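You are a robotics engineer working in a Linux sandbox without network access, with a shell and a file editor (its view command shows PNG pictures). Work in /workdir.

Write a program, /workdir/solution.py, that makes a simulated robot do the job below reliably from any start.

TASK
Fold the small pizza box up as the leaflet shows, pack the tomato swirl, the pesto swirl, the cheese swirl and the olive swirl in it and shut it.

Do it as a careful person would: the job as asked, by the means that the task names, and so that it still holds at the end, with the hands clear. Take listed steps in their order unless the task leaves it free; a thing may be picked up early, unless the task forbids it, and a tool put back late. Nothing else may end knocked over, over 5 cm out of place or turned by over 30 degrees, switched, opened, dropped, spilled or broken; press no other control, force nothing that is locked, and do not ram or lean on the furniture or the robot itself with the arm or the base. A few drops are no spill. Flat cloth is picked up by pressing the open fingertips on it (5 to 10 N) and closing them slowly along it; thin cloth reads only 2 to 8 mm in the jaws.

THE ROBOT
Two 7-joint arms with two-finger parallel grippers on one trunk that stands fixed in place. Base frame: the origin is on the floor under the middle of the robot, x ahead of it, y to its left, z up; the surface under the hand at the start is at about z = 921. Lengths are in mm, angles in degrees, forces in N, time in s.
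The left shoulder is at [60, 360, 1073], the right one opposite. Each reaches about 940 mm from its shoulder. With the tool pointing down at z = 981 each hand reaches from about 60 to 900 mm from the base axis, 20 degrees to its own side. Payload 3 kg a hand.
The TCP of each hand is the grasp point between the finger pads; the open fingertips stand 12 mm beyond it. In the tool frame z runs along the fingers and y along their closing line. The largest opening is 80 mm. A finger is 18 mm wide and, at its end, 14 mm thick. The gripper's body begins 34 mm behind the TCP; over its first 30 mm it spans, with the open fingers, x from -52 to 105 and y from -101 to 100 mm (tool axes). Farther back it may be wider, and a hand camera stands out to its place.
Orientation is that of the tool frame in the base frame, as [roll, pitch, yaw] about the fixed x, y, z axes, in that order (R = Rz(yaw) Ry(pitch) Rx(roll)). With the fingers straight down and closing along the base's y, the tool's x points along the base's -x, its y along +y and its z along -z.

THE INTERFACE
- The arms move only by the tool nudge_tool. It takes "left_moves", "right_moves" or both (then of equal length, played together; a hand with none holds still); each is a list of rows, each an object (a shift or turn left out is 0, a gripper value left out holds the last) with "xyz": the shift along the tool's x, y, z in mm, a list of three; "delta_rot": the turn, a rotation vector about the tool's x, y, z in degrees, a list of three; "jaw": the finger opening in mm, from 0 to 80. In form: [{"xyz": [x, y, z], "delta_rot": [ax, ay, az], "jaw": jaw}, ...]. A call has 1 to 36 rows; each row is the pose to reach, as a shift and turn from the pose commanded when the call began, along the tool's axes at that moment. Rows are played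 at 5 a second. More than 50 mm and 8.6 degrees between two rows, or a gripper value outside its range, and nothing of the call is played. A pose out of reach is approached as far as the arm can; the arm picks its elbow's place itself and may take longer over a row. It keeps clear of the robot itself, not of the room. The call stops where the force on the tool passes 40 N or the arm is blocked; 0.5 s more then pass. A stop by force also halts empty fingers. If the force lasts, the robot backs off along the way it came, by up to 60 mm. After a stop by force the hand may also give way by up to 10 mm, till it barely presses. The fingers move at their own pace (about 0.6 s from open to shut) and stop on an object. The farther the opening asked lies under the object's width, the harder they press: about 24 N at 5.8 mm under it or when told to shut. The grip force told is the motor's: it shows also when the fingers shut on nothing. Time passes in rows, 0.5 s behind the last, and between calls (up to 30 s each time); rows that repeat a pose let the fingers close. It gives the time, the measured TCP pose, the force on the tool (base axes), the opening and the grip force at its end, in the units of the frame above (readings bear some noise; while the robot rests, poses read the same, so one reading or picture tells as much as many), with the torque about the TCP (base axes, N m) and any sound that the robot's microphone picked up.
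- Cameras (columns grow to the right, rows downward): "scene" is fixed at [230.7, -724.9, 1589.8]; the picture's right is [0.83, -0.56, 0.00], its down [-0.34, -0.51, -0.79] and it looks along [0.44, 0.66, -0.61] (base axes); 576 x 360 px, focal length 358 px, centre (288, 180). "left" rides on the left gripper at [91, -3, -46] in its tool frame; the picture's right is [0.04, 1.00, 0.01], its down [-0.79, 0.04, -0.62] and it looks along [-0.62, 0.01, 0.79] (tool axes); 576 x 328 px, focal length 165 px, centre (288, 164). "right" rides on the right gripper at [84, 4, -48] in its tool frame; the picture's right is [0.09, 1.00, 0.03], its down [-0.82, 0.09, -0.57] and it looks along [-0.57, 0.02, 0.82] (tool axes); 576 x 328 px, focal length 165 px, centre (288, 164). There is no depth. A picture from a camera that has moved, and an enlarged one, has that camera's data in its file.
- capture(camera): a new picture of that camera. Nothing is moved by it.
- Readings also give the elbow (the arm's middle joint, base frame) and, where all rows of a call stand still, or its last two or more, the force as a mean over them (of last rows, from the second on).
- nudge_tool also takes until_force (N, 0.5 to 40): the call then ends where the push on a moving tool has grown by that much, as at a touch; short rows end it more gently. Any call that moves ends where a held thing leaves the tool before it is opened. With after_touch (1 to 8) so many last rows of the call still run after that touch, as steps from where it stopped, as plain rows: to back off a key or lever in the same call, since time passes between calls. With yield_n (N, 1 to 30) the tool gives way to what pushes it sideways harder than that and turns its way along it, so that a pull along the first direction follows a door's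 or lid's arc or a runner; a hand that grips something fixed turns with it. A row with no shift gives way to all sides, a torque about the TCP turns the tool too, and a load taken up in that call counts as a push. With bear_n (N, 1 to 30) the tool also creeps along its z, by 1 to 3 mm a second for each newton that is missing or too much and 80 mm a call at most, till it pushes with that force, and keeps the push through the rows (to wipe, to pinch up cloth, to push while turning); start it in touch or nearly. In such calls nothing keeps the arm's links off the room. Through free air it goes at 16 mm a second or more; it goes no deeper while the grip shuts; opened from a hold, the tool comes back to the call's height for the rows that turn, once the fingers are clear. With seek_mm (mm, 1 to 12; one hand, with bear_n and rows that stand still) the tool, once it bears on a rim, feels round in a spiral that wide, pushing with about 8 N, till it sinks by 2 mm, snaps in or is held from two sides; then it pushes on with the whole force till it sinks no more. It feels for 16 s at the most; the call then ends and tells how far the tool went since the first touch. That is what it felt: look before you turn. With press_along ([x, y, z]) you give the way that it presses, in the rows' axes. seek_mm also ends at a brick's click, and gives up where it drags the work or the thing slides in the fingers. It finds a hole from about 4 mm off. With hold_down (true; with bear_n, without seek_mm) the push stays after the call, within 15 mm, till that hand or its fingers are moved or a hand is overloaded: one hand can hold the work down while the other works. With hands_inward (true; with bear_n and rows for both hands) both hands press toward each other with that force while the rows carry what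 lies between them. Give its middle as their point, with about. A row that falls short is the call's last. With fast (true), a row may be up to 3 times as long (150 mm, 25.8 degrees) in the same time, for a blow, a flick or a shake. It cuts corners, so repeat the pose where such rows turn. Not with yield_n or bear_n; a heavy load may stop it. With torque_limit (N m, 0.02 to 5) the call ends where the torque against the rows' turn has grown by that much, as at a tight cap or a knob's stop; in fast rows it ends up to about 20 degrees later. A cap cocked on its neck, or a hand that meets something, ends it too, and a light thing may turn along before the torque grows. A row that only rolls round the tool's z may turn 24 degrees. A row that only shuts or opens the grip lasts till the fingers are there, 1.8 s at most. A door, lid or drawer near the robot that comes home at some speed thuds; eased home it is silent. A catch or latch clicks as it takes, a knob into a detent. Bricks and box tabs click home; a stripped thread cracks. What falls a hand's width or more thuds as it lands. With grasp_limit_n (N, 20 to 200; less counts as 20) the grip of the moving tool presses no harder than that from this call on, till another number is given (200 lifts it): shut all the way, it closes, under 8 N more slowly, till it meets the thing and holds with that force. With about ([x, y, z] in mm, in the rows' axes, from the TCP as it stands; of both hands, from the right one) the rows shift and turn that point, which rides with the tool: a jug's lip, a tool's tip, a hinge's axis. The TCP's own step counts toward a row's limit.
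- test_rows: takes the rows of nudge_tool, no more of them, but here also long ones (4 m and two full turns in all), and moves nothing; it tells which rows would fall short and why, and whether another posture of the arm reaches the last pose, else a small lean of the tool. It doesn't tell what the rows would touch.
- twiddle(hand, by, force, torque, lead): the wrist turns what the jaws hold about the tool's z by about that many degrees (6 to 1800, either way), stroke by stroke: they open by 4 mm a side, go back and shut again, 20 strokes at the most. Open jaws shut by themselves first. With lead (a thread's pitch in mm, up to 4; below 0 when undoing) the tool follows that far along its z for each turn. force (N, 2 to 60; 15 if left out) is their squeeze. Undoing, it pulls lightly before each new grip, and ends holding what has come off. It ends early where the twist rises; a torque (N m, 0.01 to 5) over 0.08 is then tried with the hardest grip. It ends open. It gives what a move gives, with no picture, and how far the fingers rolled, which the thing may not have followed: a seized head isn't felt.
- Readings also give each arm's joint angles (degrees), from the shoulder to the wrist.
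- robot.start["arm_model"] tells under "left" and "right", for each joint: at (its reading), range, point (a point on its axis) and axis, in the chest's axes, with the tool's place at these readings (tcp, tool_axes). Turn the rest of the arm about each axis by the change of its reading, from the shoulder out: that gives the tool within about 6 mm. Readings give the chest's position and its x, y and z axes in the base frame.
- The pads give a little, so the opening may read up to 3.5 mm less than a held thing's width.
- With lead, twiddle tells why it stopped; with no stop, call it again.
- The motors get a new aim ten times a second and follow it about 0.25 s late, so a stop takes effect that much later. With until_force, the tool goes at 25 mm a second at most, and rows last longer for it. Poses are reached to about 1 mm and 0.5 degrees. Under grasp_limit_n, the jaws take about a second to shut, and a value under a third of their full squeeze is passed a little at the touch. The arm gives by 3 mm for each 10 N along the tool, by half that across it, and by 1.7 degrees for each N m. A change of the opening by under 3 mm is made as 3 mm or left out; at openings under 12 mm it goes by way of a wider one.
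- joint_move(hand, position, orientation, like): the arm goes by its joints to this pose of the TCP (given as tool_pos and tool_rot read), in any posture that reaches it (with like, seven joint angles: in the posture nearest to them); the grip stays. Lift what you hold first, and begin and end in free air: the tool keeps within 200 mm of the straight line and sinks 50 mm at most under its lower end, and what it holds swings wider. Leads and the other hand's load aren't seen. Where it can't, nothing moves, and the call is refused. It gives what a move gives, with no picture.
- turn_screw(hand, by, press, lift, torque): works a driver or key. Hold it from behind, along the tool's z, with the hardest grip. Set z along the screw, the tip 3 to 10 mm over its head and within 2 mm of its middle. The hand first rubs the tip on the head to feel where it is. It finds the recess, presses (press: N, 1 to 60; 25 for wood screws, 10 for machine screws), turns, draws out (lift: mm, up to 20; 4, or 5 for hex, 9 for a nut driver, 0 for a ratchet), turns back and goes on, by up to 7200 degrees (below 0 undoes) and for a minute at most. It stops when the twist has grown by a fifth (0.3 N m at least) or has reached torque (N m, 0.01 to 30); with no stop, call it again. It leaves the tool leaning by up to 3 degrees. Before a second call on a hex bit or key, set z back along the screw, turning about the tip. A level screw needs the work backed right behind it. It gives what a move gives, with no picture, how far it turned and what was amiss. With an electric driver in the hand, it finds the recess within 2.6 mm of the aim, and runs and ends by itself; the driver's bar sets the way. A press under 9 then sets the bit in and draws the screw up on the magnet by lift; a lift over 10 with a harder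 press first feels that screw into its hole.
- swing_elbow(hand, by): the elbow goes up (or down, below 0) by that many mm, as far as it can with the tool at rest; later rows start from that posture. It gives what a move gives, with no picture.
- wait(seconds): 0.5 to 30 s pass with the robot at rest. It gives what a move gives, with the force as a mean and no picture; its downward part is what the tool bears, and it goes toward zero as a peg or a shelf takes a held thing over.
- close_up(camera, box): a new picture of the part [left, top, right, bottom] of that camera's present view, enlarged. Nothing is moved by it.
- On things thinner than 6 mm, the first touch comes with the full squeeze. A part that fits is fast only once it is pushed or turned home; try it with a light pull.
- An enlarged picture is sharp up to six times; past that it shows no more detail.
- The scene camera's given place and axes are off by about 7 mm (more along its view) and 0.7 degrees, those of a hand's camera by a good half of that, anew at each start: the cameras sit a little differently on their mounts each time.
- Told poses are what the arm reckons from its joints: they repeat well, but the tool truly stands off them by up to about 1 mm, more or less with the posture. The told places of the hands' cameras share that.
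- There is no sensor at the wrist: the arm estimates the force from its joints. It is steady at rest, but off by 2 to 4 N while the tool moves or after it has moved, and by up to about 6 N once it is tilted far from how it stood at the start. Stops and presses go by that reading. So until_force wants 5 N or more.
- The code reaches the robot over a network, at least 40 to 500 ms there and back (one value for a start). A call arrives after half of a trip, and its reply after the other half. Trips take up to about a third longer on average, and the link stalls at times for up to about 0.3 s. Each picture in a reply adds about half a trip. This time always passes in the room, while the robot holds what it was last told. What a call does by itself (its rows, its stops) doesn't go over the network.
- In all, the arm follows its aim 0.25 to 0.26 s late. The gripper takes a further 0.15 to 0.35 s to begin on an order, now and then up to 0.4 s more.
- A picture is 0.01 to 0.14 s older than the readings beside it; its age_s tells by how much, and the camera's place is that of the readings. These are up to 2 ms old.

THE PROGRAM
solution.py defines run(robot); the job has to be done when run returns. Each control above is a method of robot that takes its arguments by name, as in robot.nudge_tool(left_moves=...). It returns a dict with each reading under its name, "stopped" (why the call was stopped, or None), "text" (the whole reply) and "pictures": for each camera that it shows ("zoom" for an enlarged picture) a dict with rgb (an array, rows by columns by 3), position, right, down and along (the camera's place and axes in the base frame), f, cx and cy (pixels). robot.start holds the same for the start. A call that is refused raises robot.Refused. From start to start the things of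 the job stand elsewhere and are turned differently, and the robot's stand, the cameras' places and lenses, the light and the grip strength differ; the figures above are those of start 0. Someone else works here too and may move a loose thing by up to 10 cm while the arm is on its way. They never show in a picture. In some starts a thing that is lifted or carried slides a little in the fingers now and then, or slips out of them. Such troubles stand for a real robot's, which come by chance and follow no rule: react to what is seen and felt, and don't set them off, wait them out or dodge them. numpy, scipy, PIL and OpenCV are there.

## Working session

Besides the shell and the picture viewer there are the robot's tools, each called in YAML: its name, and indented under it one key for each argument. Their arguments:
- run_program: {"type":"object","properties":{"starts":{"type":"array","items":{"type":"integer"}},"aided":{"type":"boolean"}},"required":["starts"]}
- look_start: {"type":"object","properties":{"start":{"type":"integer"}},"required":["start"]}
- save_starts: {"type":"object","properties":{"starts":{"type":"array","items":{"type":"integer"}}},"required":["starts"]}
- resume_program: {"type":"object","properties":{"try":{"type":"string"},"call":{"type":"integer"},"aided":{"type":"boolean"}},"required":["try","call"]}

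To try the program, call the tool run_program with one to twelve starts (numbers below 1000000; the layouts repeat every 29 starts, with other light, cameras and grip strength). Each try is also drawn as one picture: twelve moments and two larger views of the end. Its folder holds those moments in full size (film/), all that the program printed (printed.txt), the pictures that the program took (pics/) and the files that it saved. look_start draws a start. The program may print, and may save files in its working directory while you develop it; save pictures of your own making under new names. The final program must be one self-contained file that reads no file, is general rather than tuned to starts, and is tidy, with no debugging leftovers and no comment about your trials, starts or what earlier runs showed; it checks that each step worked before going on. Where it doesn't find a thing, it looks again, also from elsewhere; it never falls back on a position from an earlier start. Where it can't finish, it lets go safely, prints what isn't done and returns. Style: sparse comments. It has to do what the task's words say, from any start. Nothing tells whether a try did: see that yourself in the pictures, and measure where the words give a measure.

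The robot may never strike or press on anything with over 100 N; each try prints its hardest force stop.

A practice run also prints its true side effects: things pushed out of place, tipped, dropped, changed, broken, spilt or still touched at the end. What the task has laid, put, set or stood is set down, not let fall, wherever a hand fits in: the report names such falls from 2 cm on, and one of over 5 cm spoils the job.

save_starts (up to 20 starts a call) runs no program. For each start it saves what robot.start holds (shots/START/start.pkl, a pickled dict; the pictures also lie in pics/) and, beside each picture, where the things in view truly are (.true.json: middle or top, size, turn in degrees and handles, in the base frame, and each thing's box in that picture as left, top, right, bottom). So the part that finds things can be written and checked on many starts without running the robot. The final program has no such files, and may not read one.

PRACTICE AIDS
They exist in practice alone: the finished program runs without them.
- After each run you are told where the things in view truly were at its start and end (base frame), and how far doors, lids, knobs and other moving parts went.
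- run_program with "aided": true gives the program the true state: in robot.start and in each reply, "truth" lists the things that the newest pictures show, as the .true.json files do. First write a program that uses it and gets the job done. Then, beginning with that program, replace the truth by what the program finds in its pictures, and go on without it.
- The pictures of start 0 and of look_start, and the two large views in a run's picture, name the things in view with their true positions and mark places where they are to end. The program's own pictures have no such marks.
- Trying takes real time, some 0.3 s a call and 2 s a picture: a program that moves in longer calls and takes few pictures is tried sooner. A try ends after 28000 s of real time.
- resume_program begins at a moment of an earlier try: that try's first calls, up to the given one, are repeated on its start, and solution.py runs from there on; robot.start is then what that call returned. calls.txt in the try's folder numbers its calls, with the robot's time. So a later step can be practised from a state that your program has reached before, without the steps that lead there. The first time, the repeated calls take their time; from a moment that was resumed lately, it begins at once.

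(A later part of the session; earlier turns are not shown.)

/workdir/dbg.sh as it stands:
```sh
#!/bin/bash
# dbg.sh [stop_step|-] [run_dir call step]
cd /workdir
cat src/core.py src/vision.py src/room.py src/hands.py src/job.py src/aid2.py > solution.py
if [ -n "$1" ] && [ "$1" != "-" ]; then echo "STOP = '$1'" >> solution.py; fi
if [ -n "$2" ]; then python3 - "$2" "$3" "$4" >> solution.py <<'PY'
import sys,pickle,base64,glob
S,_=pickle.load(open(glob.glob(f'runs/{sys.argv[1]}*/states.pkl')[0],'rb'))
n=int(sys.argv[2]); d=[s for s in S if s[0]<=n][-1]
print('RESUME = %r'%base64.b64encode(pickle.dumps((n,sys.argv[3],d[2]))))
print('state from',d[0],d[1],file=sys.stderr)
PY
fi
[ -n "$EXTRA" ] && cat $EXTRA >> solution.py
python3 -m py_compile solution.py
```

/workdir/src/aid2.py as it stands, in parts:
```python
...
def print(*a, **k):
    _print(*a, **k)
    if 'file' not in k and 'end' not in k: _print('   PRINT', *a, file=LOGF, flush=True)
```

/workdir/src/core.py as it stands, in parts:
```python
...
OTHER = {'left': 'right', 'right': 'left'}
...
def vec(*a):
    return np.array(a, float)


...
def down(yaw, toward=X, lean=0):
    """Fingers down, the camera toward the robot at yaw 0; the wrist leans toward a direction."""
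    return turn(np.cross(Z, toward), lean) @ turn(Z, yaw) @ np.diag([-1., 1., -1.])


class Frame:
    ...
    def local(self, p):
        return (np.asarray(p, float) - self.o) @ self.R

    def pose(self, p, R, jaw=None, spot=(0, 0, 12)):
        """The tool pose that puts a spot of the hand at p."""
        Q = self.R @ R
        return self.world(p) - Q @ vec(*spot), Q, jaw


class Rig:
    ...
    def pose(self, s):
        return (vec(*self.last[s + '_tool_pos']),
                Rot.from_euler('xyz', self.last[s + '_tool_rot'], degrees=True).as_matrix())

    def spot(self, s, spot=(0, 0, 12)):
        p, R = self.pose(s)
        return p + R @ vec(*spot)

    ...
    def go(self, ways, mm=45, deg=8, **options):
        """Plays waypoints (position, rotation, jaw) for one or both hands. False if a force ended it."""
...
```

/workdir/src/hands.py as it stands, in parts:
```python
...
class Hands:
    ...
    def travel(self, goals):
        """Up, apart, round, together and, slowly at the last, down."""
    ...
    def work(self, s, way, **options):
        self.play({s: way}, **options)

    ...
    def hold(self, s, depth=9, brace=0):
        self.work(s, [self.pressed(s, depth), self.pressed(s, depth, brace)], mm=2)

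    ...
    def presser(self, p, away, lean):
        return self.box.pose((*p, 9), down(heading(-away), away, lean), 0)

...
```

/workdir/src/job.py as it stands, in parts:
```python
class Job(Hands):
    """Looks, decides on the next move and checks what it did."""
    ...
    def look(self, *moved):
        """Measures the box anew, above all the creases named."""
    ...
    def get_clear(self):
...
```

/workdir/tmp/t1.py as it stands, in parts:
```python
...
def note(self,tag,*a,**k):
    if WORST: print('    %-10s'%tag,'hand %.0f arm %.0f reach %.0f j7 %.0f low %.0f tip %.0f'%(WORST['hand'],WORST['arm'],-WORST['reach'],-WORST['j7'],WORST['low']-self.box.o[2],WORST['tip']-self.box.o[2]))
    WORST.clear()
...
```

run_program:
  starts: [26,1]
  aided: true

```text
start 26: the program ran to its end; ended at 302 s after 138 calls; force stops 1, the hardest at 40 N; side effects: none; picture: runs/053_start26/film.png
truly, at the start (base frame, mm): small pizza box middle [706.0, -223.0, 919.0], turned 60.0 degrees; tomato swirl middle [759.0, 195.0, 940.0], turned -152.0 degrees; small pizza box inside top [704.0, -223.0, 920.0], turned 60.0 degrees; pesto swirl middle [742.0, 267.0, 940.0], turned -112.0 degrees; cheese swirl middle [852.0, 218.0, 940.0], turned -30.0 degrees; olive swirl middle [851.0, 287.0, 940.0], turned -65.0 degrees; small pizza box left lid wing middle [453.0, -197.0, 919.0], turned to 0.0 degrees (shut 90.0, open 0.0); small pizza box left back ear middle [549.0, -263.0, 919.0], turned to 0.0 degrees (shut 90.0, open 0.0); small pizza box lid middle [506.0, -110.0, 919.0], turned to 0.0 degrees (shut 90.0, open 0.0); small pizza box back wall middle [604.0, -165.0, 919.0], turned to -0.0 degrees (shut 90.0, open 0.0); small pizza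 box lid flap middle [413.0, -57.0, 919.0], turned to 0.0 degrees (shut 90.0, open 0.0); small pizza box right lid wing middle [554.0, -20.0, 919.0], turned to 0.0 degrees (shut 90.0, open 0.0); small pizza box left side middle [650.0, -321.0, 919.0], turned to 0.0 degrees (shut 90.0, open 0.0); small serving board middle [785.0, 254.0, 923.0], turned -82.0 degrees; small pizza box right back ear middle [660.0, -68.0, 919.0], turned to 0.0 degrees (shut 90.0, open 0.0); small pizza box right side middle [761.0, -126.0, 919.0], turned to 0.0 degrees (shut 90.0, open 0.0)
truly, at the end (base frame, mm): small pizza box middle [488.0, -44.0, 919.0], turned 54.0 degrees; tomato swirl middle [759.0, 195.0, 940.0], turned -152.0 degrees; small pizza box inside top [487.0, -43.0, 921.0], turned 54.0 degrees; pesto swirl middle [742.0, 267.0, 940.0], turned -112.0 degrees; cheese swirl middle [852.0, 218.0, 940.0], turned -30.0 degrees; olive swirl middle [851.0, 287.0, 940.0], turned -65.0 degrees; small pizza box right side middle [540.0, 29.0, 944.0], turned to 82.7 degrees (shut 90.0, open 0.0); small pizza box left side middle [435.0, -119.0, 944.0], turned to 78.5 degrees (shut 90.0, open 0.0); small pizza box right back ear middle [446.0, 97.0, 944.0], turned to -0.6 degrees (shut 90.0, open 0.0); small pizza box left back ear middle [339.0, -51.0, 944.0], turned to -1.4 degrees (shut 90.0, open 0.0); small pizza box right front ear middle [636.0, -40.0, 944.0], turned to -0.6 degrees (shut 90.0, open 0.0); small pizza box left front ear middle [530.0, -188.0, 944.0], turned to -1.4 degrees (shut 90.0, open 0.0); small pizza box back wall middle [393.0, 24.0, 919.0], turned to 0.0 degrees (shut 90.0, open 0.0); small pizza box front wall middle [583.0, -113.0, 919.0],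 turned to 0.0 degrees (shut 90.0, open 0.0); small pizza box wall top middle [607.0, -129.0, 919.0], turned to -0.0 degrees (shut 90.0, open 0.0); small pizza box right lid wing middle [359.0, 174.0, 919.0], turned to 0.0 degrees (shut 90.0, open 0.0)
truly, parts that move: small pizza box left lid wing turns from 90 (shut) to 0 (open) degrees: 0 at the start, 0 to 0 on the way, 0 at the end; small pizza box left back ear turns from 90 (shut) to 0 (open) degrees: 0 at the start, -1.6 to 0.1 on the way, -1.4 at the end; small pizza box lid turns from 90 (shut) to 0 (open) degrees: 0 at the start, 0 to 0 on the way, -0 at the end; small pizza box back wall turns from 90 (shut) to 0 (open) degrees: -0 at the start, -0 to -0 on the way, 0 at the end; small pizza box lid flap turns from 90 (shut) to 0 (open) degrees: 0 at the start, 0 to 0 on the way, 0 at the end; small pizza box right lid wing turns from 90 (shut) to 0 (open) degrees: 0 at the start, 0 to 0 on the way, 0 at the end; small pizza box left side turns from 90 (shut) to 0 (open) degrees: 0 at the start, 0 to 135.1 on the way, 78.5 at the end; small pizza box right back ear turns from 90 (shut) to 0 (open) degrees: 0 at the start, -11.2 to 0 on the way, -0.6 at the end
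lay_out 0 0; fold_sides 67 139; A move failed: a hand was stopped
The box is folded, packed and shut.

start 1: the program ran to its end; ended at 406 s after 190 calls; force stops 5, the hardest at 43 N; side effects: none; picture: runs/053_start1/film.png
truly, at the start (base frame, mm): small pizza box middle [556.0, -290.0, 927.0], turned -44.0 degrees; tomato swirl middle [664.0, 213.0, 951.0], turned -161.0 degrees; small pizza box inside top [557.0, -289.0, 929.0], turned -44.0 degrees; pesto swirl middle [732.0, 266.0, 951.0], turned 15.0 degrees; cheese swirl middle [648.0, 313.0, 951.0], turned 91.0 degrees; olive swirl middle [705.0, 378.0, 951.0], turned 15.0 degrees; small serving board middle [693.0, 294.0, 932.0], turned -153.0 degrees; small pizza box back wall middle [638.0, -206.0, 927.0], turned to -0.0 degrees (shut 90.0, open 0.0); small pizza box right side middle [636.0, -369.0, 927.0], turned to 0.0 degrees (shut 90.0, open 0.0); small pizza box right back ear middle [717.0, -285.0, 927.0], turned to 0.0 degrees (shut 90.0, open 0.0); small pizza box left side middle [475.0, -212.0, 927.0], turned to 0.0 degrees (shut 90.0, open 0.0); small pizza box left back ear middle [557.0, -129.0, 927.0], turned to 0.0 degrees (shut 90.0, open 0.0); small pizza box front wall middle [474.0, -374.0, 927.0], turned to -0.0 degrees (shut 90.0, open 0.0); small pizza box right front ear middle [554.0, -453.0, 927.0], turned to -0.0 degrees (shut 90.0, open 0.0); small pizza box lid middle [716.0, -126.0, 927.0], turned to 0.0 degrees (shut 90.0, open 0.0); pop-up socket tower middle [637.0, -544.0, 990.0], slid to 160.0 (shut 0.0, open -6.0)
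truly, at the end (base frame, mm): small pizza box middle [469.0, -21.0, 927.0], turned 56.0 degrees; tomato swirl middle [664.0, 213.0, 951.0], turned -161.0 degrees; small pizza box inside top [468.0, -20.0, 929.0], turned 56.0 degrees; pesto swirl middle [732.0, 266.0, 951.0], turned 15.0 degrees; cheese swirl middle [648.0, 313.0, 951.0], turned 91.0 degrees; olive swirl middle [705.0, 378.0, 951.0], turned 15.0 degrees; small pizza box right side middle [520.0, 54.0, 953.0], turned to 81.9 degrees (shut 90.0, open 0.0); small pizza box left side middle [418.0, -96.0, 952.0], turned to 79.7 degrees (shut 90.0, open 0.0); small pizza box right back ear middle [423.0, 120.0, 952.0], turned to -0.6 degrees (shut 90.0, open 0.0); small pizza box left back ear middle [321.0, -31.0, 952.0], turned to -0.8 degrees (shut 90.0, open 0.0); small pizza box left front ear middle [515.0, -162.0, 952.0], turned to -0.8 degrees (shut 90.0, open 0.0); small pizza box right front ear middle [617.0, -12.0, 952.0], turned to -0.6 degrees (shut 90.0, open 0.0); small pizza box back wall middle [372.0, 45.0, 927.0], turned to 0.0 degrees (shut 90.0, open 0.0); small pizza box front wall middle [566.0, -86.0, 927.0], turned to 0.0 degrees (shut 90.0, open 0.0); small pizza box wall top middle [590.0, -103.0, 927.0], turned to -0.0 degrees (shut 90.0, open 0.0); small pizza box right lid wing middle [334.0, 194.0, 927.0], turned to 0.0 degrees (shut 90.0, open 0.0)
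truly, parts that move: small pizza box back wall turns from 90 (shut) to 0 (open) degrees: -0 at the start, -0 to 0.1 on the way, 0 at the end; small pizza box right side turns from 90 (shut) to 0 (open) degrees: 0 at the start, 0 to 139.1 on the way, 81.9 at the end; small pizza box right back ear turns from 90 (shut) to 0 (open) degrees: 0 at the start, -9.4 to 0 on the way, -0.6 at the end; small pizza box left side turns from 90 (shut) to 0 (open) degrees: 0 at the start, 0 to 137.3 on the way, 79.7 at the end; small pizza box left back ear turns from 90 (shut) to 0 (open) degrees: 0 at the start, -5.7 to 0 on the way, -0.8 at the end; small pizza box front wall turns from 90 (shut) to 0 (open) degrees: -0 at the start, -0 to 0.1 on the way, 0 at the end; small pizza box right front ear turns from 90 (shut) to 0 (open) degrees: -0 at the start, -9.4 to -0 on the way, -0.6 at the end; small pizza box lid turns from 90 (shut) to 0 (open) degrees: 0 at the start, -0.1 to 0 on the way, -0 at the end
lay_out 0 0; fold_sides 75 157; A move failed: a hand was stopped
A move failed: a hand was stopped
A move failed: a hand was stopped
A move failed: a hand was stopped
A move failed: a hand was stopped
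The box is folded, packed and shut.
```

```bash
cd /workdir && cut -c1-230 runs/053_start26/log.txt; cut -c1-230 runs/053_start1/log.txt
```

```text
0 0 ==== lay_out
7 5    survey 0.9 [324.   0. 921.] [799.4 238.6 946. ] 26.0 [ 800.5 -450.3]
10    ! stopped in row 19 (right hand): the force on the tool changed by as much as was asked; the commanded pose now lies on the row's line, as far along as the tool got
11 18    height [917.5]
14 22  SEEN 0.57 [ 700.2 -224.3  917.5] -29.7 true-est [ 4.5  3.7 -0.5] 0.0
14 22    stroke [470. -50.   0.] -36.0 [-272.  103.    0. -112.] [ 563.1 -125.8  -36. ] 14.0
14 22 >> slide
18 35    slid | l [-425.6  150.     4.6] F [2. 1. 9.] j0.0 | r [-177.6  -94.     4.1] F [ 6. -4.  7.] j0.0
22 40  SEEN 0.62 [ 575.5 -134.8  917.5] -35.6 true-est [ 2.9  3.9 -0.5] 0.1
22 40    stroke [470. -50.   0.] -36.0 [-215.  103.  174.   50.] [470. -50. -36.] 7.0
22 40 >> slide
26 53    slid | l [-347.4  112.6    4.5] F [3. 3. 8.] j0.0 | r [39.6 57.6  3.9] F [2. 3. 8.] j0.0
30 58  SEEN 0.67 [490.7 -60.5 917.5] -34.3 true-est [2.8 4.2 0.5] 0.1
30 58    stroke [470. -50.   0.] -36.0 [-215.  103.  174.   50.] [470. -50. -36.] 2.0
30 58 >> slide
34 69    slid | l [-231.7  104.4    4.4] F [ 6.  1. 10.] j0.0 | r [153.9  42.3   3.9] F [ 4. -1.  5.] j0.0
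38 75  SEEN 0.67 [473.2 -50.6 917.5] -35.5 true-est [3.1 3.8 0.5] 0.2
41    ! stopped in row 5 (left hand): the force on the tool changed by as much as was asked; the commanded pose now lies on the row's line, as far along as the tool got
45    ! stopped in row 5 (right hand): the force on the tool changed by as much as was asked; the commanded pose now lies on the row's line, as far along as the tool got
46 97    height [918.  917.6]
46 97 >> calibrate
63 131    calibrated [476.5 -50.2 -35.6  -2.1   3.1   0.4  -0.    0.   -0.2   1.8  -0.   -5.2  -0.2  -0.2  -0.5] [86.5 85.4 74.5 72.6 80.6 73.4 85.9 70.5]
67 139  SEEN 0.80 [476.2 -49.6 917.8] -35.7 true-est [ 1.2  1.3 -0.8] 0.4
67 139 ==== fold_sides
67 139 >> pry left 51 0 left side
72 152    bite [51.9  1.5] | l [  0.2 113.4   3.1] F [-1. 12.  4.] j51.2 | r [  1.  -41.5   5.5] F [ -4. -12.  31.] j0.0
73 156    top [37.3 25.7] 0.0 | l [ 0.1 99.1 29.5] F [ 0.  2. -0.] j49.9 | r [  1.  -41.2   5.5] F [ -4. -11.  31.] j0.0
76 162    bite [52.3  1.4] | l [  0.5 113.8   3. ] F [-1. 12.  3.] j51.2 | r [  1.1 -40.9   5.4] F [ -3. -10.  31.] j0.0
77 166    top [37.3 25.1] 0.0 | l [ 0.4 99.1 28.9] F [-0.  2.  0.] j49.9 | r [  1.2 -40.8   5.4] F [ -3. -10.  30.] j0.0
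80 170    bite [52.4  1.2] | l [  0.5 114.    2.7] F [-2. 11.  4.] j51.2 | r [  1.3 -40.5   5.4] F [-3. -9. 30.] j0.0
81 175    top [44.9 26.1] 1.0 | l [  0.5 106.6  29.5] F [-2. 17.  4.] j52.3 | r [  1.4 -40.7   5.4] F [ -3. -10.  30.] j0.0
86 183  SEEN 0.84 [478.6 -47.7 917.8] -35.8 true-est [ 1.2  1.  -0.8] 0.3 *ls 13/14
86 183 >> pry right 51 0 right side
91 197    bite [49.6  0.9] | l [ 1.  42.7  6. ] F [-6.  7. 24.] j0.0 | r [   0.1 -111.1    2.5] F [ -3. -11.   6.] j51.2
92    ! stopped in row 2 (left hand): the force on the tool passed its limit at 40 N (the readings are from after the stop); the commanded pose is now the measured one
   PRINT A move failed: a hand was stopped
93 198    failed | l [ 1.7 43.6  6.6] F [3. 2. 3.] j0.0 | r [   1.5 -110.     2.3] F [-1. -1.  0.] j49.7 | true-est [ 2.   3.7 -0.8] 0.3 ls 14
97 206  SEEN 0.83 [480.7 -45.8 917.8] -35.6 true-est [ 1.4  1.  -0.8] 0.1 *rs 1/0
97 206 >> pry right 51 0 right side
102 219    bite [49.7  0.9] | l [ 0.8 42.6  6. ] F [-6.  8. 26.] j0.0 | r [  -1.2 -111.3    2.5] F [ -2. -11.   4.] j51.0
103 224    top [41.5 23.2] 1.0 | l [ 2.4 44.6  6. ] F [-2. 13. 24.] j0.0 | r [   0.1 -103.3   26.5] F [ -1. -19.   1.] j52.8
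108 231  SEEN 0.85 [482.  -46.9 917.8] -35.7 true-est [ 1.1  1.2 -0.8] 0.0 *rs 11/9
108 231 >> fold_over left 42 13 134 left side
113 249    over 133.9 | l [ 0.3 68.5 31.9] F [2. 6. 3.] j0.0 | r [  0.7 -39.8   3.5] F [-4. -9. 30.] j0.0
118 255  SEEN 0.84 [482.7 -46.8 917.8] -35.8 true-est [ 1.3  1.4 -0.8] 0.2 *ls 75/77
118 255 >> fold_over left 42 75 142 left side
123 272    over 142.0 | l [-0.3 65.  28.6] F [1. 9. 6.] j0.0 | r [  0.9 -39.3   3.6] F [ -4. -10.  28.] j0.0
128 278  SEEN 0.84 [483.9 -46.7 917.8] -35.9 true-est [ 0.9  1.8 -0.8] 0.2 *ls 80/83
128 278 >> fold_over right 42 12 142 right side
133 295    over 142.0 | l [ 2.1 43.   4.3] F [-4.  8. 20.] j0.0 | r [  0.5 -62.3  28. ] F [-1. -5.  4.] j0.0
138 301  SEEN 0.83 [485.7 -44.8 917.8] -35.9 true-est [ 1.5  1.8 -0.8] 0.2 ls 79/83 *rs 79/78
   PRINT The box is folded, packed and shut.
0 0 ==== lay_out
7 5    survey 0.6 [236.   0. 921.] [689.8 293.7 946. ] 93.0 [ 682.7 -455.8]
10    ! stopped in row 18 (right hand): the force on the tool changed by as much as was asked; the commanded pose now lies on the row's line, as far along as the tool got
11 17    height [925.9]
14 22  SEEN 0.81 [ 555.2 -288.5  925.9] -134.3 true-est [0.8 1.9 0.1] 0.0
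14 22    stroke [470. -50.   0.] -36.0 [-215. -103.  174.  -50.] [ 491.9 -216.8  -96. ] 16.0
14 22 >> slide
18 36    slid | l [-113.  -308.9    1.7] F [-4.  6.  7.] j0.0 | r [159.8 -27.2   3.7] F [-2. -2. 18.] j0.0
22 39  SEEN 0.79 [ 521.9 -235.4  925.9] -105.5 true-est [1.  0.8 0.1] -0.1
22 39    stroke [470. -50.   0.] -36.0 [-215.  103.  174.  -50.] [475.7 -77.3 -46.2] 10.0
22 39 >> slide
26 54    slid | l [-338.3 -214.3    4.5] F [ 1.  7. 12.] j0.0 | r [-10.4  36.1   3.9] F [-6. -2. 14.] j0.0
30 60  SEEN 0.75 [ 508.5 -102.1  925.9] -57.2 true-est [ 1.  -4.8  0.1] -0.4
30 60    stroke [470. -50.   0.] -36.0 [-215.  103.  174.   50.] [470. -50. -36.] 4.0
30 60 >> slide
34 71    slid | l [-299.4   17.4    4.5] F [ 5.  4. 11.] j0.0 | r [ 78.  105.5   3.8] F [-1. -0. 12.] j0.0
38 77  SEEN 0.67 [475.1 -59.8 925.9] -38.8 true-est [ 0.7 -3.7  0.1] -0.2
38 77    stroke [470. -50.   0.] -36.0 [-215.  103.  174.   50.] [470. -50. -36.] 2.0
38 77 >> slide
42 88    slid | l [-226.4   97.4    4.5] F [ 4.  5. 11.] j0.0 | r [163.3  63.2   3.9] F [ 4. -4. 11.] j0.0
46 93  SEEN 0.68 [471.1 -51.8 925.9] -36.5 true-est [ 1.1 -4.   0.1] -0.0
49    ! stopped in row 5 (left hand): the force on the tool changed by as much as was asked; the commanded pose now lies on the row's line, as far along as the tool got
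53    ! stopped in row 5 (right hand): the force on the tool changed by as much as was asked; the commanded pose now lies on the row's line, as far along as the tool got
54 115    height [926.8 925.6]
54 115 >> calibrate
71 149    calibrated [469.4 -55.2 -37.   -2.5  -1.6  -0.9   0.    0.    0.2  -2.2   2.2  -1.4  -0.3   0.2  -0.5] [88.2 91.7 78.4 86.7 93.1 84.8 93.2 81.8]
75 157  SEEN 0.84 [469.4 -55.1 926.2] -37.1 true-est [ 0.5 -0.2 -0.2] 0.6
75 157 ==== fold_sides
75 157 >> pry left 51 0 left side
80 170    bite [51.   1.7] | l [ -0.3 112.6   3.3] F [ 1. 11.  3.] j51.2 | r [  0.6 -41.6   5.5] F [-1. -9. 31.] j0.0
81 174    top [36.5 25.1] 0.0 | l [-0.7 98.3 28.9] F [ 1.  1. -0.] j50.0 | r [  0.8 -41.    5.5] F [-0. -8. 30.] j0.0
84 179    bite [51.3  1.6] | l [ -0.4 112.9   3.2] F [-1. 11.  6.] j51.2 | r [  0.9 -40.8   5.5] F [ 0. -8. 30.] j0.0
85 183    top [43.9 26.6] 1.0 | l [ -0.4 105.6  30.1] F [-2. 16.  4.] j51.8 | r [  1.  -40.9   5.5] F [  1. -11.  30.] j0.0
90 190  SEEN 0.85 [471.  -54.1 926.2] -37.2 true-est [ 0.4 -0.6 -0.2] 0.3 *ls 13/14
90 190 >> pry right 51 0 right side
95 204    bite [50.2  0.7] | l [ 0.8 43.   6. ] F [-7.  7. 23.] j0.0 | r [  -0.1 -111.7    2.2] F [ -1. -10.   5.] j51.8
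96    ! stopped in row 3 (left hand): the force on the tool passed its limit at 40 N (the readings are from after the stop); the commanded pose is now the measured one
   PRINT A move failed: a hand was stopped
97 205    failed | l [ 1.  44.   6.6] F [1. 1. 3.] j9.0 | r [   0.6 -109.5    1.9] F [ 2. -1.  2.] j50.4 | true-est [ 1.4  2.4 -0.2] 0.4 ls 14
101 214  SEEN 0.84 [463.2 -43.4 926.2] -36.0 true-est [ 0.6 -0.5 -0.2] 0.3 *rs -2/0
101 214 >> pry right 51 0 right side
106 227    bite [50.8  0.7] | l [ 0.6 42.4  6. ] F [-8.  7. 28.] j0.0 | r [  -0.2 -112.4    2.3] F [ 1. -8.  5.] j51.2
107 231    top [38.2 23.4] 0.0 | l [ 1.8 43.4  6.2] F [-6.  8. 27.] j0.0 | r [  -0.5 -100.    27.1] F [1. 2. 2.] j50.0
110 235    bite [49.5  0.7] | l [ 1.9 43.3  6.2] F [-6.  7. 26.] j0.0 | r [  -0.3 -111.1    2.4] F [ 0. -4.  7.] j50.6
111    ! stopped in row 4 (left hand): the force on the tool passed its limit at 40 N (the readings are from after the stop); the commanded pose is now the measured one
   PRINT A move failed: a hand was stopped
112 237    failed | l [ 2.7 44.1  6.7] F [-1.  1.  1.] j0.0 | r [   0.2 -109.2    2.2] F [2. 1. 2.] j50.0 | true-est [ 0.2  4.9 -0.2] 0.5 ls 14 rs 4
116 245  SEEN 0.84 [467.6 -40.4 926.2] -35.8 true-est [ 0.2 -0.3 -0.2] 0.3 *rs 3/4
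116 245 >> pry right 51 0 right side
121 258    bite [49.9  0.5] | l [ 0.4 42.7  6.1] F [-5.  7. 25.] j0.0 | r [  -0.4 -111.5    2.1] F [ -1. -11.   6.] j51.4
122    ! stopped in row 4 (left hand): the force on the tool passed its limit at 40 N (the readings are from after the stop); the commanded pose is now the measured one
   PRINT A move failed: a hand was stopped
123 259    failed | l [ 1.8 44.2  6.4] F [-1.  1.  2.] j10.0 | r [   0.9 -108.6    1.9] F [0. 1. 5.] j50.0 | true-est [ 2.2  5.1 -0.2] 0.7 ls 14 rs 4
127 267  SEEN 0.83 [462.7 -30.1 926.2] -34.7 true-est [ 0.4 -0.3 -0.2] 0.3 *rs 3/4
127 267 >> fold_over left 42 13 134 left side
132 284    over 133.9 | l [-0.6 68.4 30.6] F [-0.  5.  2.] j0.0 | r [  0.3 -39.3   3.6] F [ 0. -6. 23.] j0.0
137 289  SEEN 0.84 [462.6 -30.3 926.2] -34.7 true-est [ 0.6 -0.2 -0.2] 0.1 *ls 74/77
137 289 >> fold_over left 42 74 142 left side
142 305    over 142.0 | l [ 0.7 65.1 27.6] F [-3.  6.  8.] j0.0 | r [  0.7 -39.3   3.5] F [ 1. -5. 26.] j0.0
147 310  SEEN 0.85 [462.9 -31.2 926.2] -34.8 true-est [ 0.1  0.3 -0.2] 0.2 *ls 79/82
147 310 >> pry right 51 0 right side
152 325    bite [49.8  0.9] | l [ 0.2 42.6  4.3] F [-7.  7. 26.] j0.0 | r [   0.1 -111.3    2.5] F [ 1. -8.  5.] j50.8
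153    ! stopped in row 4 (left hand): the force on the tool passed its limit at 43 N (the readings are from after the stop); the commanded pose is now the measured one
   PRINT A move failed: a hand was stopped
154 327    failed | l [ 1.2 42.8  5.1] F [ 2. -1.  2.] j9.4 | r [   1.  -109.5    1.9] F [ 1. -1.  3.] j49.8 | true-est [ 0.3  6.  -0.2] 0.6 ls 82 rs 3
158 335  SEEN 0.85 [468.9 -27.7 926.2] -34.8 true-est [ 0.4 -0.1 -0.2] 0.2 *rs 2/3
158 335 >> pry right 51 0 right side
163 348    bite [50.1  0.8] | l [-0.  43.5  4.5] F [-8.  9. 28.] j0.0 | r [  -0.5 -111.7    2.5] F [  0. -10.   7.] j51.2
164    ! stopped in row 4 (left hand): the force on the tool passed its limit at 40 N (the readings are from after the stop); the commanded pose is now the measured one
   PRINT A move failed: a hand was stopped
165 350    failed | l [ 1.  44.4  5. ] F [ 0. -0. -0.] j6.0 | r [  -0.  -110.1    2.1] F [2. 0. 3.] j49.6 | true-est [ 1.   3.6 -0.2] 0.5 ls 82 rs 4
169 358  SEEN 0.85 [466.  -21.  926.2] -34.1 true-est [ 0.1 -0.2 -0.2] 0.2 *rs 3/4
169 358 >> pry right 51 0 right side
174 371    bite [51.   0.8] | l [ 1.2 42.   4.5] F [-6.  9. 28.] j0.0 | r [  -0.2 -112.6    2.3] F [ -0. -11.   7.] j51.2
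175 376    top [42.  24.8] 1.0 | l [ 1.7 42.7  4.6] F [-5. 10. 26.] j0.0 | r [  -0.1 -103.7   28.2] F [  2. -17.   7.] j51.6
180 383  SEEN 0.83 [466.9 -21.8 926.2] -34.1 true-est [ 0.5 -0.4 -0.2] 0.1 *rs 13/14
180 383 >> fold_over right 42 13 142 right side
185 400    over 142.0 | l [ 1.6 43.   4.3] F [-4.  7. 23.] j0.0 | r [ -0.2 -63.1  27.6] F [ 2. -5.  7.] j0.0
190 406  SEEN 0.85 [468.5 -20.2 926.2] -34.3 true-est [ 0.8  0.  -0.2] 0.1 *rs 85/80
   PRINT The box is folded, packed and shut.
```

```bash
cd /workdir && cat > tmp/x1.py <<'EOF'

def run(robot):
    self = Job(robot); g, b = self.rig, self.box
    s, k = 'right', -1
    hinge, out, length, yaw, jaw = vec(0, 86.5 * k, 0), Y * k, 51, 0, 50
    holder = self.presser((0, -43 * k), -out, 20)
    x, y = (out @ down(yaw))[:2]
    toe = (-9 * np.sign(np.round(x, 3)), np.sign(y) * jaw / 2, 12)
    away = down(yaw)[:, 1] * np.sign(y)
    def at(r, z):
        return b.pose(hinge + out * r + Z * z, down(yaw, away, np.interp(z, [8, 25], [4.2, 9])), jaw, toe)
    def where():
        p = b.local(g.spot(s, toe)) - hinge
        return vec(p @ out, p[2])
    self.travel({s: at(length + 9, 9), OTHER[s]: holder}); self.note('there')
    self.hold(OTHER[s], 11, b.R @ out * 4); self.note('held')
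    self.work(s, [at(length + 9, 9), at(length + 7, 4)])
    self.work(s, [at(length + 5, -.5)]*2, mm=2.5); self.note('floor', where())
    for r, z in ((50,-.5),(48,-.5),(46,-.5),(44,-.5),(43,-.5),(42,-.5),(42,1),(42,2.5),(42,4),(41.7,6),(41.3,8),(41,10),(40,13),(38.5,17),(36,22)):
        ok = g.go({s: [at(r, z)]*2}); self.note('step', (r, z), where(), g.last['left_moment'])
        if not ok: print(g.last['text']); break
    self.note('end', look=True)
EOF
EXTRA=tmp/x1.py ./dbg.sh - 053_start1 90 fold_sides
```

```text
state from 90 pry
```

resume_program:
  try: "053_start1"
  call: 90
  aided: true

```text
start 1: the program ran to its end; ended at 207 s after 10 calls; force stops 1, the hardest at 40 N; side effects: bake box is still touched; picture: runs/054_start1/film.png
truly, at the start (base frame, mm): small pizza box middle [556.0, -290.0, 927.0], turned -44.0 degrees; tomato swirl middle [664.0, 213.0, 951.0], turned -161.0 degrees; small pizza box inside top [557.0, -289.0, 929.0], turned -44.0 degrees; pesto swirl middle [732.0, 266.0, 951.0], turned 15.0 degrees; cheese swirl middle [648.0, 313.0, 951.0], turned 91.0 degrees; olive swirl middle [705.0, 378.0, 951.0], turned 15.0 degrees; small serving board middle [693.0, 294.0, 932.0], turned -153.0 degrees; small pizza box back wall middle [638.0, -206.0, 927.0], turned to -0.0 degrees (shut 90.0, open 0.0); small pizza box right side middle [636.0, -369.0, 927.0], turned to 0.0 degrees (shut 90.0, open 0.0); small pizza box right back ear middle [717.0, -285.0, 927.0], turned to 0.0 degrees (shut 90.0, open 0.0); small pizza box left side middle [475.0, -212.0, 927.0], turned to 0.0 degrees (shut 90.0, open 0.0); small pizza box left back ear middle [557.0, -129.0, 927.0], turned to 0.0 degrees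 (shut 90.0, open 0.0); small pizza box front wall middle [474.0, -374.0, 927.0], turned to -0.0 degrees (shut 90.0, open 0.0); small pizza box right front ear middle [554.0, -453.0, 927.0], turned to -0.0 degrees (shut 90.0, open 0.0); small pizza box lid middle [716.0, -126.0, 927.0], turned to 0.0 degrees (shut 90.0, open 0.0); pop-up socket tower middle [637.0, -544.0, 990.0], slid to 160.0 (shut 0.0, open -6.0)
truly, at the end (base frame, mm): small pizza box middle [473.0, -53.0, 927.0], turned 53.0 degrees; tomato swirl middle [664.0, 213.0, 951.0], turned -161.0 degrees; small pizza box inside top [472.0, -52.0, 929.0], turned 53.0 degrees; pesto swirl middle [732.0, 266.0, 951.0], turned 15.0 degrees; cheese swirl middle [648.0, 313.0, 951.0], turned 91.0 degrees; olive swirl middle [705.0, 378.0, 951.0], turned 15.0 degrees; small pizza box left side middle [406.0, -143.0, 927.0], turned to 0.0 degrees (shut 90.0, open 0.0); small pizza box right side middle [540.0, 36.0, 933.0], turned to 13.6 degrees (shut 90.0, open 0.0); small pizza box left back ear middle [313.0, -73.0, 927.0], turned to 0.0 degrees (shut 90.0, open 0.0); small pizza box left front ear middle [500.0, -213.0, 927.0], turned to 0.0 degrees (shut 90.0, open 0.0); small pizza box front wall middle [567.0, -124.0, 927.0], turned to 0.0 degrees (shut 90.0, open 0.0); small pizza box back wall middle [379.0, 17.0, 927.0], turned to 0.0 degrees (shut 90.0, open 0.0); small pizza box right front ear middle [634.0, -35.0, 933.0], turned to 0.0 degrees (shut 90.0, open 0.0); small pizza box right back ear middle [447.0, 106.0, 933.0], turned to 0.0 degrees (shut 90.0, open 0.0); small pizza box wall top middle [590.0, -141.0, 927.0], turned to -0.0 degrees (shut 90.0, open 0.0); small pizza box inner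 wall middle [613.0, -158.0, 927.0], turned to 0.0 degrees (shut 90.0, open 0.0)
truly, parts that move: small pizza box back wall turns from 90 (shut) to 0 (open) degrees: -0 at the start, -0 to 0.1 on the way, 0 at the end; small pizza box right side turns from 90 (shut) to 0 (open) degrees: 0 at the start, 0 to 31.8 on the way, 13.6 at the end; small pizza box right back ear turns from 90 (shut) to 0 (open) degrees: 0 at the start, 0 to 0 on the way, 0 at the end; small pizza box left side turns from 90 (shut) to 0 (open) degrees: 0 at the start, 0 to 0 on the way, 0 at the end; small pizza box left back ear turns from 90 (shut) to 0 (open) degrees: 0 at the start, 0 to 0 on the way, 0 at the end; small pizza box front wall turns from 90 (shut) to 0 (open) degrees: -0 at the start, -0 to -0 on the way, 0 at the end; small pizza box right front ear turns from 90 (shut) to 0 (open) degrees: -0 at the start, -0 to -0 on the way, 0 at the end; small pizza box lid turns from 90 (shut) to 0 (open) degrees: 0 at the start, -0.1 to 0 on the way, -0 at the end
time_s: 206.7
left_tool_pos: [501.5, -17.6, 944.0]
left_tool_rot: [179.3, 19.3, 52.9]
left_force: [1.6, 2.3, 1.3]
left_moment: [-0.46, 0.01, -0.06]
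left_opening: 1.2
left_gripper_force: 4.0
left_joint angles: [9.8, 16.7, 27.6, 119.9, 16.3, 45.9, -102.2]
left_elbow: [212.0, 294.9, 1354.9]
right_tool_pos: [404.8, -143.0, 940.4]
right_tool_rot: [176.6, -0.1, 142.8]
right_force: [1.6, -1.9, 2.3]
right_moment: [0.04, 0.14, -0.09]
right_opening: 50.4
right_gripper_force: 0.1
right_joint angles: [-47.2, -65.6, 79.1, 149.2, 71.4, 73.4, 20.5]
right_elbow: [-72.0, -99.2, 1217.9]
right joints allow a turn about the tool's z of: [60.0, -260.0]
chest position: [0.1, -0.0, 1072.9]
chest axes: [[1.0, 0.0, 0.0], [0.0, 1.0, 0.0], [0.0, 0.0, 1.0]]
stops so far: 1, the hardest at 40 N
stopped in row 2 (left hand): the force on the tool passed its limit at 40 N (the readings are from after the stop); the commanded pose is now the measured one
```

```bash
cd /workdir; cut -c1-230 runs/054*/log.txt
```

```text
92 198    there | l [ 0.9 42.7  9.2] F [1. 0. 3.] j0.0 | r [   0.4 -121.4   11.7] F [3. 2. 2.] j50.4
93 200    held | l [ 1.2 42.9  6.1] F [-8.  6. 26.] j0.0 | r [   0.  -121.4   12. ] F [3. 2. 2.] j50.4
95 202    floor [56.4  0.7] | l [ 1.3 42.7  6.1] F [-8.  5. 25.] j0.0 | r [  -0.1 -117.9    2.4] F [ 1. -1.  5.] j50.6
96 203    step [50.  -0.5] [50.9  0.8] [-0.1  0.   0.1] | l [ 1.3 42.7  6.1] F [-7.  6. 25.] j0.0 | r [  -0.  -112.5    2.4] F [ 2. -4.  4.] j50.8
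97 205    step [48.  -0.5] [50.4  0.8] [-0.1  0.   0.1] | l [ 1.3 42.7  6.1] F [-7.  6. 25.] j0.0 | r [  -0.1 -111.9    2.3] F [ 1. -7.  4.] j51.6
98 206    step [46.  -0.5] [50.   0.6] [-0.1  0.   0.1] | l [ 1.5 42.8  6.1] F [-7.  6. 25.] j0.0 | r [   0.6 -111.5    2.1] F [  1. -10.   3.] j51.8
99    ! stopped in row 2 (left hand): the force on the tool passed its limit at 40 N (the readings are from after the stop); the commanded pose is now the measured one
99 207    step [44.  -0.5] [48.6  0.7] [-0.5  0.  -0.1] | l [ 2.4 43.5  6.5] F [-0.  3.  1.] j1.2 | r [   0.9 -110.2    2.2] F [ 2. -1.  2.] j50.4
   PRINT time_s: 206.7
left_tool_pos: [501.5, -17.6, 944.0]
left_tool_rot: [179.3, 19.3, 52.9]
left_force: [1.6, 2.3, 1.3]
left_moment: [-0.46, 0.01, -0.06]
left_opening: 1.2
left_gripper_force: 4.0
left_joint angles: [9.8, 16.7, 27.6, 119.9, 16.3, 45.9, -102.2]
left_elbow: [212.0, 294.9, 1354.9]
right_tool_pos: [404.8, -143.0, 940.4]
right_tool_rot: [176.6, -0.1, 142.8]
right_force: [1.6, -1.9, 2.3]
right_moment: [0.04, 0.14, -0.09]
right_opening: 50.4
right_gripper_force: 0.1
right_joint angles: [-47.2, -65.6, 79.1, 149.2, 71.4, 73.4, 20.5]
right_elbow: [-72.0, -99.2, 1217.9]
right joints allow a turn about the tool's z of: [60.0, -260.0]
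chest position: [0.1, -0.0, 1072.9]
chest axes: [[1.0, 0.0, 0.0], [0.0, 1.0, 0.0], [0.0, 0.0, 1.0]]
stops so far: 1, the hardest at 40 N
stopped in row 2 (left hand): the force on the tool passed its limit at 40 N (the readings are from after the stop); the commanded pose is now the measured one
100 207    end | l [ 2.4 43.5  6.5] F [-0.  3.  1.] j1.2 | r [   0.9 -110.2    2.2] F [ 2. -1.  2.] j50.4 | true-est [-0.8  2.  -0.2] 0.4 ls 14
```

```bash
cd /workdir && cat > tmp/x1.py <<'EOF'

def trial(self, depth, brace, steps):
    g, b = self.rig, self.box
    s, k = 'right', -1
    hinge, out, length, yaw, jaw = vec(0, 86.5 * k, 0), Y * k, 51, 0, 50
    holder = self.presser((0, -43 * k), -out, 20)
    x, y = (out @ down(yaw))[:2]
    toe = (-9 * np.sign(np.round(x, 3)), np.sign(y) * jaw / 2, 12)
    away = down(yaw)[:, 1] * np.sign(y)
    def at(r, z):
        return b.pose(hinge + out * r + Z * z, down(yaw, away, np.interp(z, [8, 25], [4.2, 9])), jaw, toe)
    def where():
        p = b.local(g.spot(s, toe)) - hinge
        return vec(p @ out, p[2])
    self.travel({s: at(length + 16, 9), OTHER[s]: holder}); self.note('there', depth, brace)
    self.hold(OTHER[s], depth, b.R @ out * brace); self.note('held')
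    self.work(s, [at(length + 14, 4)])
    self.work(s, [at(length + 12, -.5)]+[at(length+brace-4, -.5)], mm=2.5); self.note('floor', where())
    for r in steps:
        ok = g.go({s: [at(r, -.5)]}); self.note('step', r, where(), g.last['left_moment']*10)
        if not ok: break
    self.robot.close_up(camera='scene', box=[200,150,400,275])
    self.get_clear(); self.look()
def run(robot):
    self = Job(robot)
    trial(self, 11, 4, np.arange(47, 41, -.7))
    trial(self, 11, 9, np.arange(52, 44, -1))
    trial(self, 8, 9, np.arange(52, 42, -2))
EOF
EXTRA=tmp/x1.py ./dbg.sh - 053_start1 90 fold_sides
```

```text
state from 90 pry
```

resume_program:
  try: "053_start1"
  call: 90
  aided: true

```text
start 1: the program ran to its end; ended at 269 s after 49 calls; force stops 2, the hardest at 40 N; side effects: none; picture: runs/055_start1/film.png
truly, at the start (base frame, mm): small pizza box middle [556.0, -290.0, 927.0], turned -44.0 degrees; tomato swirl middle [664.0, 213.0, 951.0], turned -161.0 degrees; small pizza box inside top [557.0, -289.0, 929.0], turned -44.0 degrees; pesto swirl middle [732.0, 266.0, 951.0], turned 15.0 degrees; cheese swirl middle [648.0, 313.0, 951.0], turned 91.0 degrees; olive swirl middle [705.0, 378.0, 951.0], turned 15.0 degrees; small serving board middle [693.0, 294.0, 932.0], turned -153.0 degrees; small pizza box back wall middle [638.0, -206.0, 927.0], turned to -0.0 degrees (shut 90.0, open 0.0); small pizza box right side middle [636.0, -369.0, 927.0], turned to 0.0 degrees (shut 90.0, open 0.0); small pizza box right back ear middle [717.0, -285.0, 927.0], turned to 0.0 degrees (shut 90.0, open 0.0); small pizza box left side middle [475.0, -212.0, 927.0], turned to 0.0 degrees (shut 90.0, open 0.0); small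 pizza box left back ear middle [557.0, -129.0, 927.0], turned to 0.0 degrees (shut 90.0, open 0.0); small pizza box front wall middle [474.0, -374.0, 927.0], turned to -0.0 degrees (shut 90.0, open 0.0); small pizza box right front ear middle [554.0, -453.0, 927.0], turned to -0.0 degrees (shut 90.0, open 0.0); small pizza box lid middle [716.0, -126.0, 927.0], turned to 0.0 degrees (shut 90.0, open 0.0); pop-up socket tower middle [637.0, -544.0, 990.0], slid to 160.0 (shut 0.0, open -6.0)
truly, at the end (base frame, mm): small pizza box middle [477.0, -54.0, 927.0], turned 54.0 degrees; tomato swirl middle [664.0, 213.0, 951.0], turned -161.0 degrees; small pizza box inside top [476.0, -53.0, 929.0], turned 54.0 degrees; pesto swirl middle [732.0, 266.0, 951.0], turned 15.0 degrees; cheese swirl middle [648.0, 313.0, 951.0], turned 91.0 degrees; olive swirl middle [705.0, 378.0, 951.0], turned 15.0 degrees; small pizza box right side middle [542.0, 36.0, 933.0], turned to 13.6 degrees (shut 90.0, open 0.0); small pizza box left side middle [412.0, -145.0, 927.0], turned to 0.5 degrees (shut 90.0, open 0.0); small pizza box right back ear middle [447.0, 104.0, 933.0], turned to 0.0 degrees (shut 90.0, open 0.0); small pizza box left back ear middle [317.0, -77.0, 927.0], turned to 0.0 degrees (shut 90.0, open 0.0); small pizza box back wall middle [382.0, 14.0, 927.0], turned to -0.0 degrees (shut 90.0, open 0.0); small pizza box right front ear middle [638.0, -32.0, 933.0], turned to -0.0 degrees (shut 90.0, open 0.0); small pizza box left front ear middle [508.0, -214.0, 927.0], turned to 0.0 degrees (shut 90.0, open 0.0); small pizza box front wall middle [573.0, -122.0, 927.0], turned to 0.0 degrees (shut 90.0, open 0.0); small pizza box wall top middle [596.0,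 -139.0, 927.0], turned to -0.0 degrees (shut 90.0, open 0.0); small pizza box left lid wing middle [229.0, -1.0, 927.0], turned to 0.1 degrees (shut 90.0, open 0.0)
truly, parts that move: small pizza box back wall turns from 90 (shut) to 0 (open) degrees: -0 at the start, -0 to -0 on the way, -0 at the end; small pizza box right side turns from 90 (shut) to 0 (open) degrees: 0 at the start, 0 to 13.6 on the way, 13.6 at the end; small pizza box right back ear turns from 90 (shut) to 0 (open) degrees: 0 at the start, 0 to 0 on the way, 0 at the end; small pizza box left side turns from 90 (shut) to 0 (open) degrees: 0 at the start, 0 to 1.3 on the way, 0.5 at the end; small pizza box left back ear turns from 90 (shut) to 0 (open) degrees: 0 at the start, 0 to 0 on the way, 0 at the end; small pizza box front wall turns from 90 (shut) to 0 (open) degrees: -0 at the start, -0 to 0.1 on the way, 0 at the end; small pizza box right front ear turns from 90 (shut) to 0 (open) degrees: -0 at the start, -0 to -0 on the way, -0 at the end; small pizza box lid turns from 90 (shut) to 0 (open) degrees: 0 at the start, 0 to 0 on the way, 0 at the end
```

```bash
cd /workdir; cut -c1-200 runs/055*/log.txt; ls runs/055*/pics | grep png
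```

```text
92 198    there 11.0 4.0 | l [ 0.5 42.2  8.9] F [ 1.  0. -1.] j0.0 | r [   0.5 -128.5   11.2] F [ 3. -1.  2.] j50.4
93 200    held | l [ 1.1 42.9  6. ] F [-7.  6. 23.] j0.0 | r [  -0.  -128.5   11.5] F [ 3. -1.  2.] j50.4
95 203    floor [52.2  0.8] | l [ 1.3 42.7  6. ] F [-6.  6. 23.] j0.0 | r [  -0.2 -113.7    2.4] F [ 3. -3.  6.] j50.8
96 204    step 47.0 [50.3  0.8] [-0.1  0.   0.  -0.1  0.   0.  -0.1  0.   0.  -0.1  0.   0.  -0.1  0.   0.  -0.1  0.   0.  -0.1  0.   0.  -0.1  0.   0.  -0.1  0.   0.  -0.1  0.   0. ] | l [ 1.4 42.7  
97 205    step 46.3 [50.1  0.7] [-0.1 -0.   0.  -0.1 -0.   0.  -0.1 -0.   0.  -0.1 -0.   0.  -0.1 -0.   0.  -0.1 -0.   0.  -0.1 -0.   0.  -0.1 -0.   0.  -0.1 -0.   0.  -0.1 -0.   0. ] | l [ 1.4 42.7  
98 206    step 45.6 [50.1  0.7] [-0.1  0.   0.  -0.1  0.   0.  -0.1  0.   0.  -0.1  0.   0.  -0.1  0.   0.  -0.1  0.   0.  -0.1  0.   0.  -0.1  0.   0.  -0.1  0.   0.  -0.1  0.   0. ] | l [ 1.5 42.8  
99 206    step 44.9 [49.7  0.7] [-0.  0.  0. -0.  0.  0. -0.  0.  0. -0.  0.  0. -0.  0.  0. -0.  0.  0. -0.  0.  0. -0.  0.  0. -0.  0.  0. -0.  0.  0.] | l [ 1.7 43.   6. ] F [-5.  7. 23.] j0.0 | r 
100 207    step 44.2 [49.5  0.7] [-0. -0.  0. -0. -0.  0. -0. -0.  0. -0. -0.  0. -0. -0.  0. -0. -0.  0. -0. -0.  0. -0. -0.  0. -0. -0.  0. -0. -0.  0.] | l [ 1.9 43.1  6.2] F [-5.  7. 23.] j0.0 | r
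101 208    step 43.5 [49.4  0.7] [-0. -0.  0. -0. -0.  0. -0. -0.  0. -0. -0.  0. -0. -0.  0. -0. -0.  0. -0. -0.  0. -0. -0.  0. -0. -0.  0. -0. -0.  0.] | l [ 2.  43.1  6.2] F [-6.  8. 23.] j0.0 | r
102    ! stopped in row 1 (left hand): the force on the tool passed its limit at 40 N (the readings are from after the stop); the commanded pose is now the measured one
102 209    step 42.8 [48.7  0.9] [ 0.  0. -0.  0.  0. -0.  0.  0. -0.  0.  0. -0.  0.  0. -0.  0.  0. -0.  0.  0. -0.  0.  0. -0.  0.  0. -0.  0.  0. -0.] | l [ 2.5 43.2  6.5] F [-1.  0.  3.] j0.0 | r
107 217  SEEN 0.86 [474.6 -52.6 926.2] -36.9 true-est [ 0.2 -0.3 -0.2] 0.2
109 224    there 11.0 9.0 | l [-0.3 43.5  8.3] F [2. 1. 0.] j0.0 | r [   0.1 -128.6   10.3] F [ 4. -1.  3.] j50.0
110 227    held | l [ 1.8 40.3  6.1] F [-2. 10. 23.] j0.0 | r [  -0.3 -128.6   10.6] F [ 4. -1.  3.] j50.0
112 230    floor [57.9  0.9] | l [ 1.9 39.8  6.1] F [-1. 10. 23.] j0.0 | r [  -0.2 -119.5    2.6] F [ 0. -4.  7.] j50.8
113 230    step 52.0 [54.1  0.8] [ 0.  -0.1 -0.2  0.  -0.1 -0.2  0.  -0.1 -0.2  0.  -0.1 -0.2  0.  -0.1 -0.2  0.  -0.1 -0.2  0.  -0.1 -0.2  0.  -0.1 -0.2  0.  -0.1 -0.2  0.  -0.1 -0.2] | l [ 1.9 39.7 
114 231    step 51.0 [53.8  0.8] [ 0.  -0.1 -0.2  0.  -0.1 -0.2  0.  -0.1 -0.2  0.  -0.1 -0.2  0.  -0.1 -0.2  0.  -0.1 -0.2  0.  -0.1 -0.2  0.  -0.1 -0.2  0.  -0.1 -0.2  0.  -0.1 -0.2] | l [ 1.9 39.7 
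115 232    step 50.0 [53.5  0.8] [ 0.  -0.2 -0.2  0.  -0.2 -0.2  0.  -0.2 -0.2  0.  -0.2 -0.2  0.  -0.2 -0.2  0.  -0.2 -0.2  0.  -0.2 -0.2  0.  -0.2 -0.2  0.  -0.2 -0.2  0.  -0.2 -0.2] | l [ 1.9 39.7 
116 233    step 49.0 [53.4  0.8] [ 0.  -0.1 -0.2  0.  -0.1 -0.2  0.  -0.1 -0.2  0.  -0.1 -0.2  0.  -0.1 -0.2  0.  -0.1 -0.2  0.  -0.1 -0.2  0.  -0.1 -0.2  0.  -0.1 -0.2  0.  -0.1 -0.2] | l [ 1.9 39.7 
117 233    step 48.0 [53.2  0.9] [ 0.  -0.2 -0.2  0.  -0.2 -0.2  0.  -0.2 -0.2  0.  -0.2 -0.2  0.  -0.2 -0.2  0.  -0.2 -0.2  0.  -0.2 -0.2  0.  -0.2 -0.2  0.  -0.2 -0.2  0.  -0.2 -0.2] | l [ 1.9 39.7 
118 234    step 47.0 [52.6  0.9] [ 0.1 -0.2 -0.2  0.1 -0.2 -0.2  0.1 -0.2 -0.2  0.1 -0.2 -0.2  0.1 -0.2 -0.2  0.1 -0.2 -0.2  0.1 -0.2 -0.2  0.1 -0.2 -0.2  0.1 -0.2 -0.2  0.1 -0.2 -0.2] | l [ 2.  40.1 
119 235    step 46.0 [52.5  0.7] [ 0.  -0.2 -0.2  0.  -0.2 -0.2  0.  -0.2 -0.2  0.  -0.2 -0.2  0.  -0.2 -0.2  0.  -0.2 -0.2  0.  -0.2 -0.2  0.  -0.2 -0.2  0.  -0.2 -0.2  0.  -0.2 -0.2] | l [ 2.1 40.2 
120 236    step 45.0 [51.6  0.5] [ 0.2 -0.4 -0.1  0.2 -0.4 -0.1  0.2 -0.4 -0.1  0.2 -0.4 -0.1  0.2 -0.4 -0.1  0.2 -0.4 -0.1  0.2 -0.4 -0.1  0.2 -0.4 -0.1  0.2 -0.4 -0.1  0.2 -0.4 -0.1] | l [ 2.3 40.7 
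125 244  SEEN 0.86 [475.6 -55.2 926.2] -36.5 true-est [ 0.2 -0.3 -0.2] -0.1
127 251    there 8.0 9.0 | l [-0.3 43.4  8.4] F [ 0. -0. -1.] j0.0 | r [   0.2 -128.8   10.5] F [2. 1. 2.] j49.6
128 254    held | l [ 1.4 39.1  6.1] F [-1.  9. 16.] j0.0 | r [   0.  -128.7   10.7] F [2. 1. 2.] j49.6
130 256    floor [57.8  0.8] | l [ 1.3 38.8  6.1] F [-1.  8. 16.] j0.0 | r [  -0.4 -119.3    2.5] F [-2. -3.  9.] j50.2
131 257    step 52.0 [55.4  0.6] [-0.3 -0.2 -0.  -0.3 -0.2 -0.  -0.3 -0.2 -0.  -0.3 -0.2 -0.  -0.3 -0.2 -0.  -0.3 -0.2 -0.  -0.3 -0.2 -0.  -0.3 -0.2 -0.  -0.3 -0.2 -0.  -0.3 -0.2 -0. ] | l [ 1.3 38.6 
132 258    step 50.0 [55.   0.6] [-0.3 -0.2 -0.  -0.3 -0.2 -0.  -0.3 -0.2 -0.  -0.3 -0.2 -0.  -0.3 -0.2 -0.  -0.3 -0.2 -0.  -0.3 -0.2 -0.  -0.3 -0.2 -0.  -0.3 -0.2 -0.  -0.3 -0.2 -0. ] | l [ 1.3 38.6 
133 259    step 48.0 [53.4  0.6] [-0.3  0.1 -0.2 -0.3  0.1 -0.2 -0.3  0.1 -0.2 -0.3  0.1 -0.2 -0.3  0.1 -0.2 -0.3  0.1 -0.2 -0.3  0.1 -0.2 -0.3  0.1 -0.2 -0.3  0.1 -0.2 -0.3  0.1 -0.2] | l [ 1.4 39.1 
134    ! stopped in row 1 (left hand): the force on the tool passed its limit at 40 N (the readings are from after the stop); the commanded pose is now the measured one
134 260    step 46.0 [52.4  0.5] [-0.3  0.1  0.1 -0.3  0.1  0.1 -0.3  0.1  0.1 -0.3  0.1  0.1 -0.3  0.1  0.1 -0.3  0.1  0.1 -0.3  0.1  0.1 -0.3  0.1  0.1 -0.3  0.1  0.1 -0.3  0.1  0.1] | l [ 1.9 39.  
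139 269  SEEN 0.85 [477.5 -53.8 926.2] -35.9 true-est [ 0.  -0.2 -0.2] 0.3
115_right.png
129_zoom.png
133_left.png
134_right.png
149_zoom.png
153_left.png
154_right.png
165_zoom.png
169_left.png
170_right.png
```

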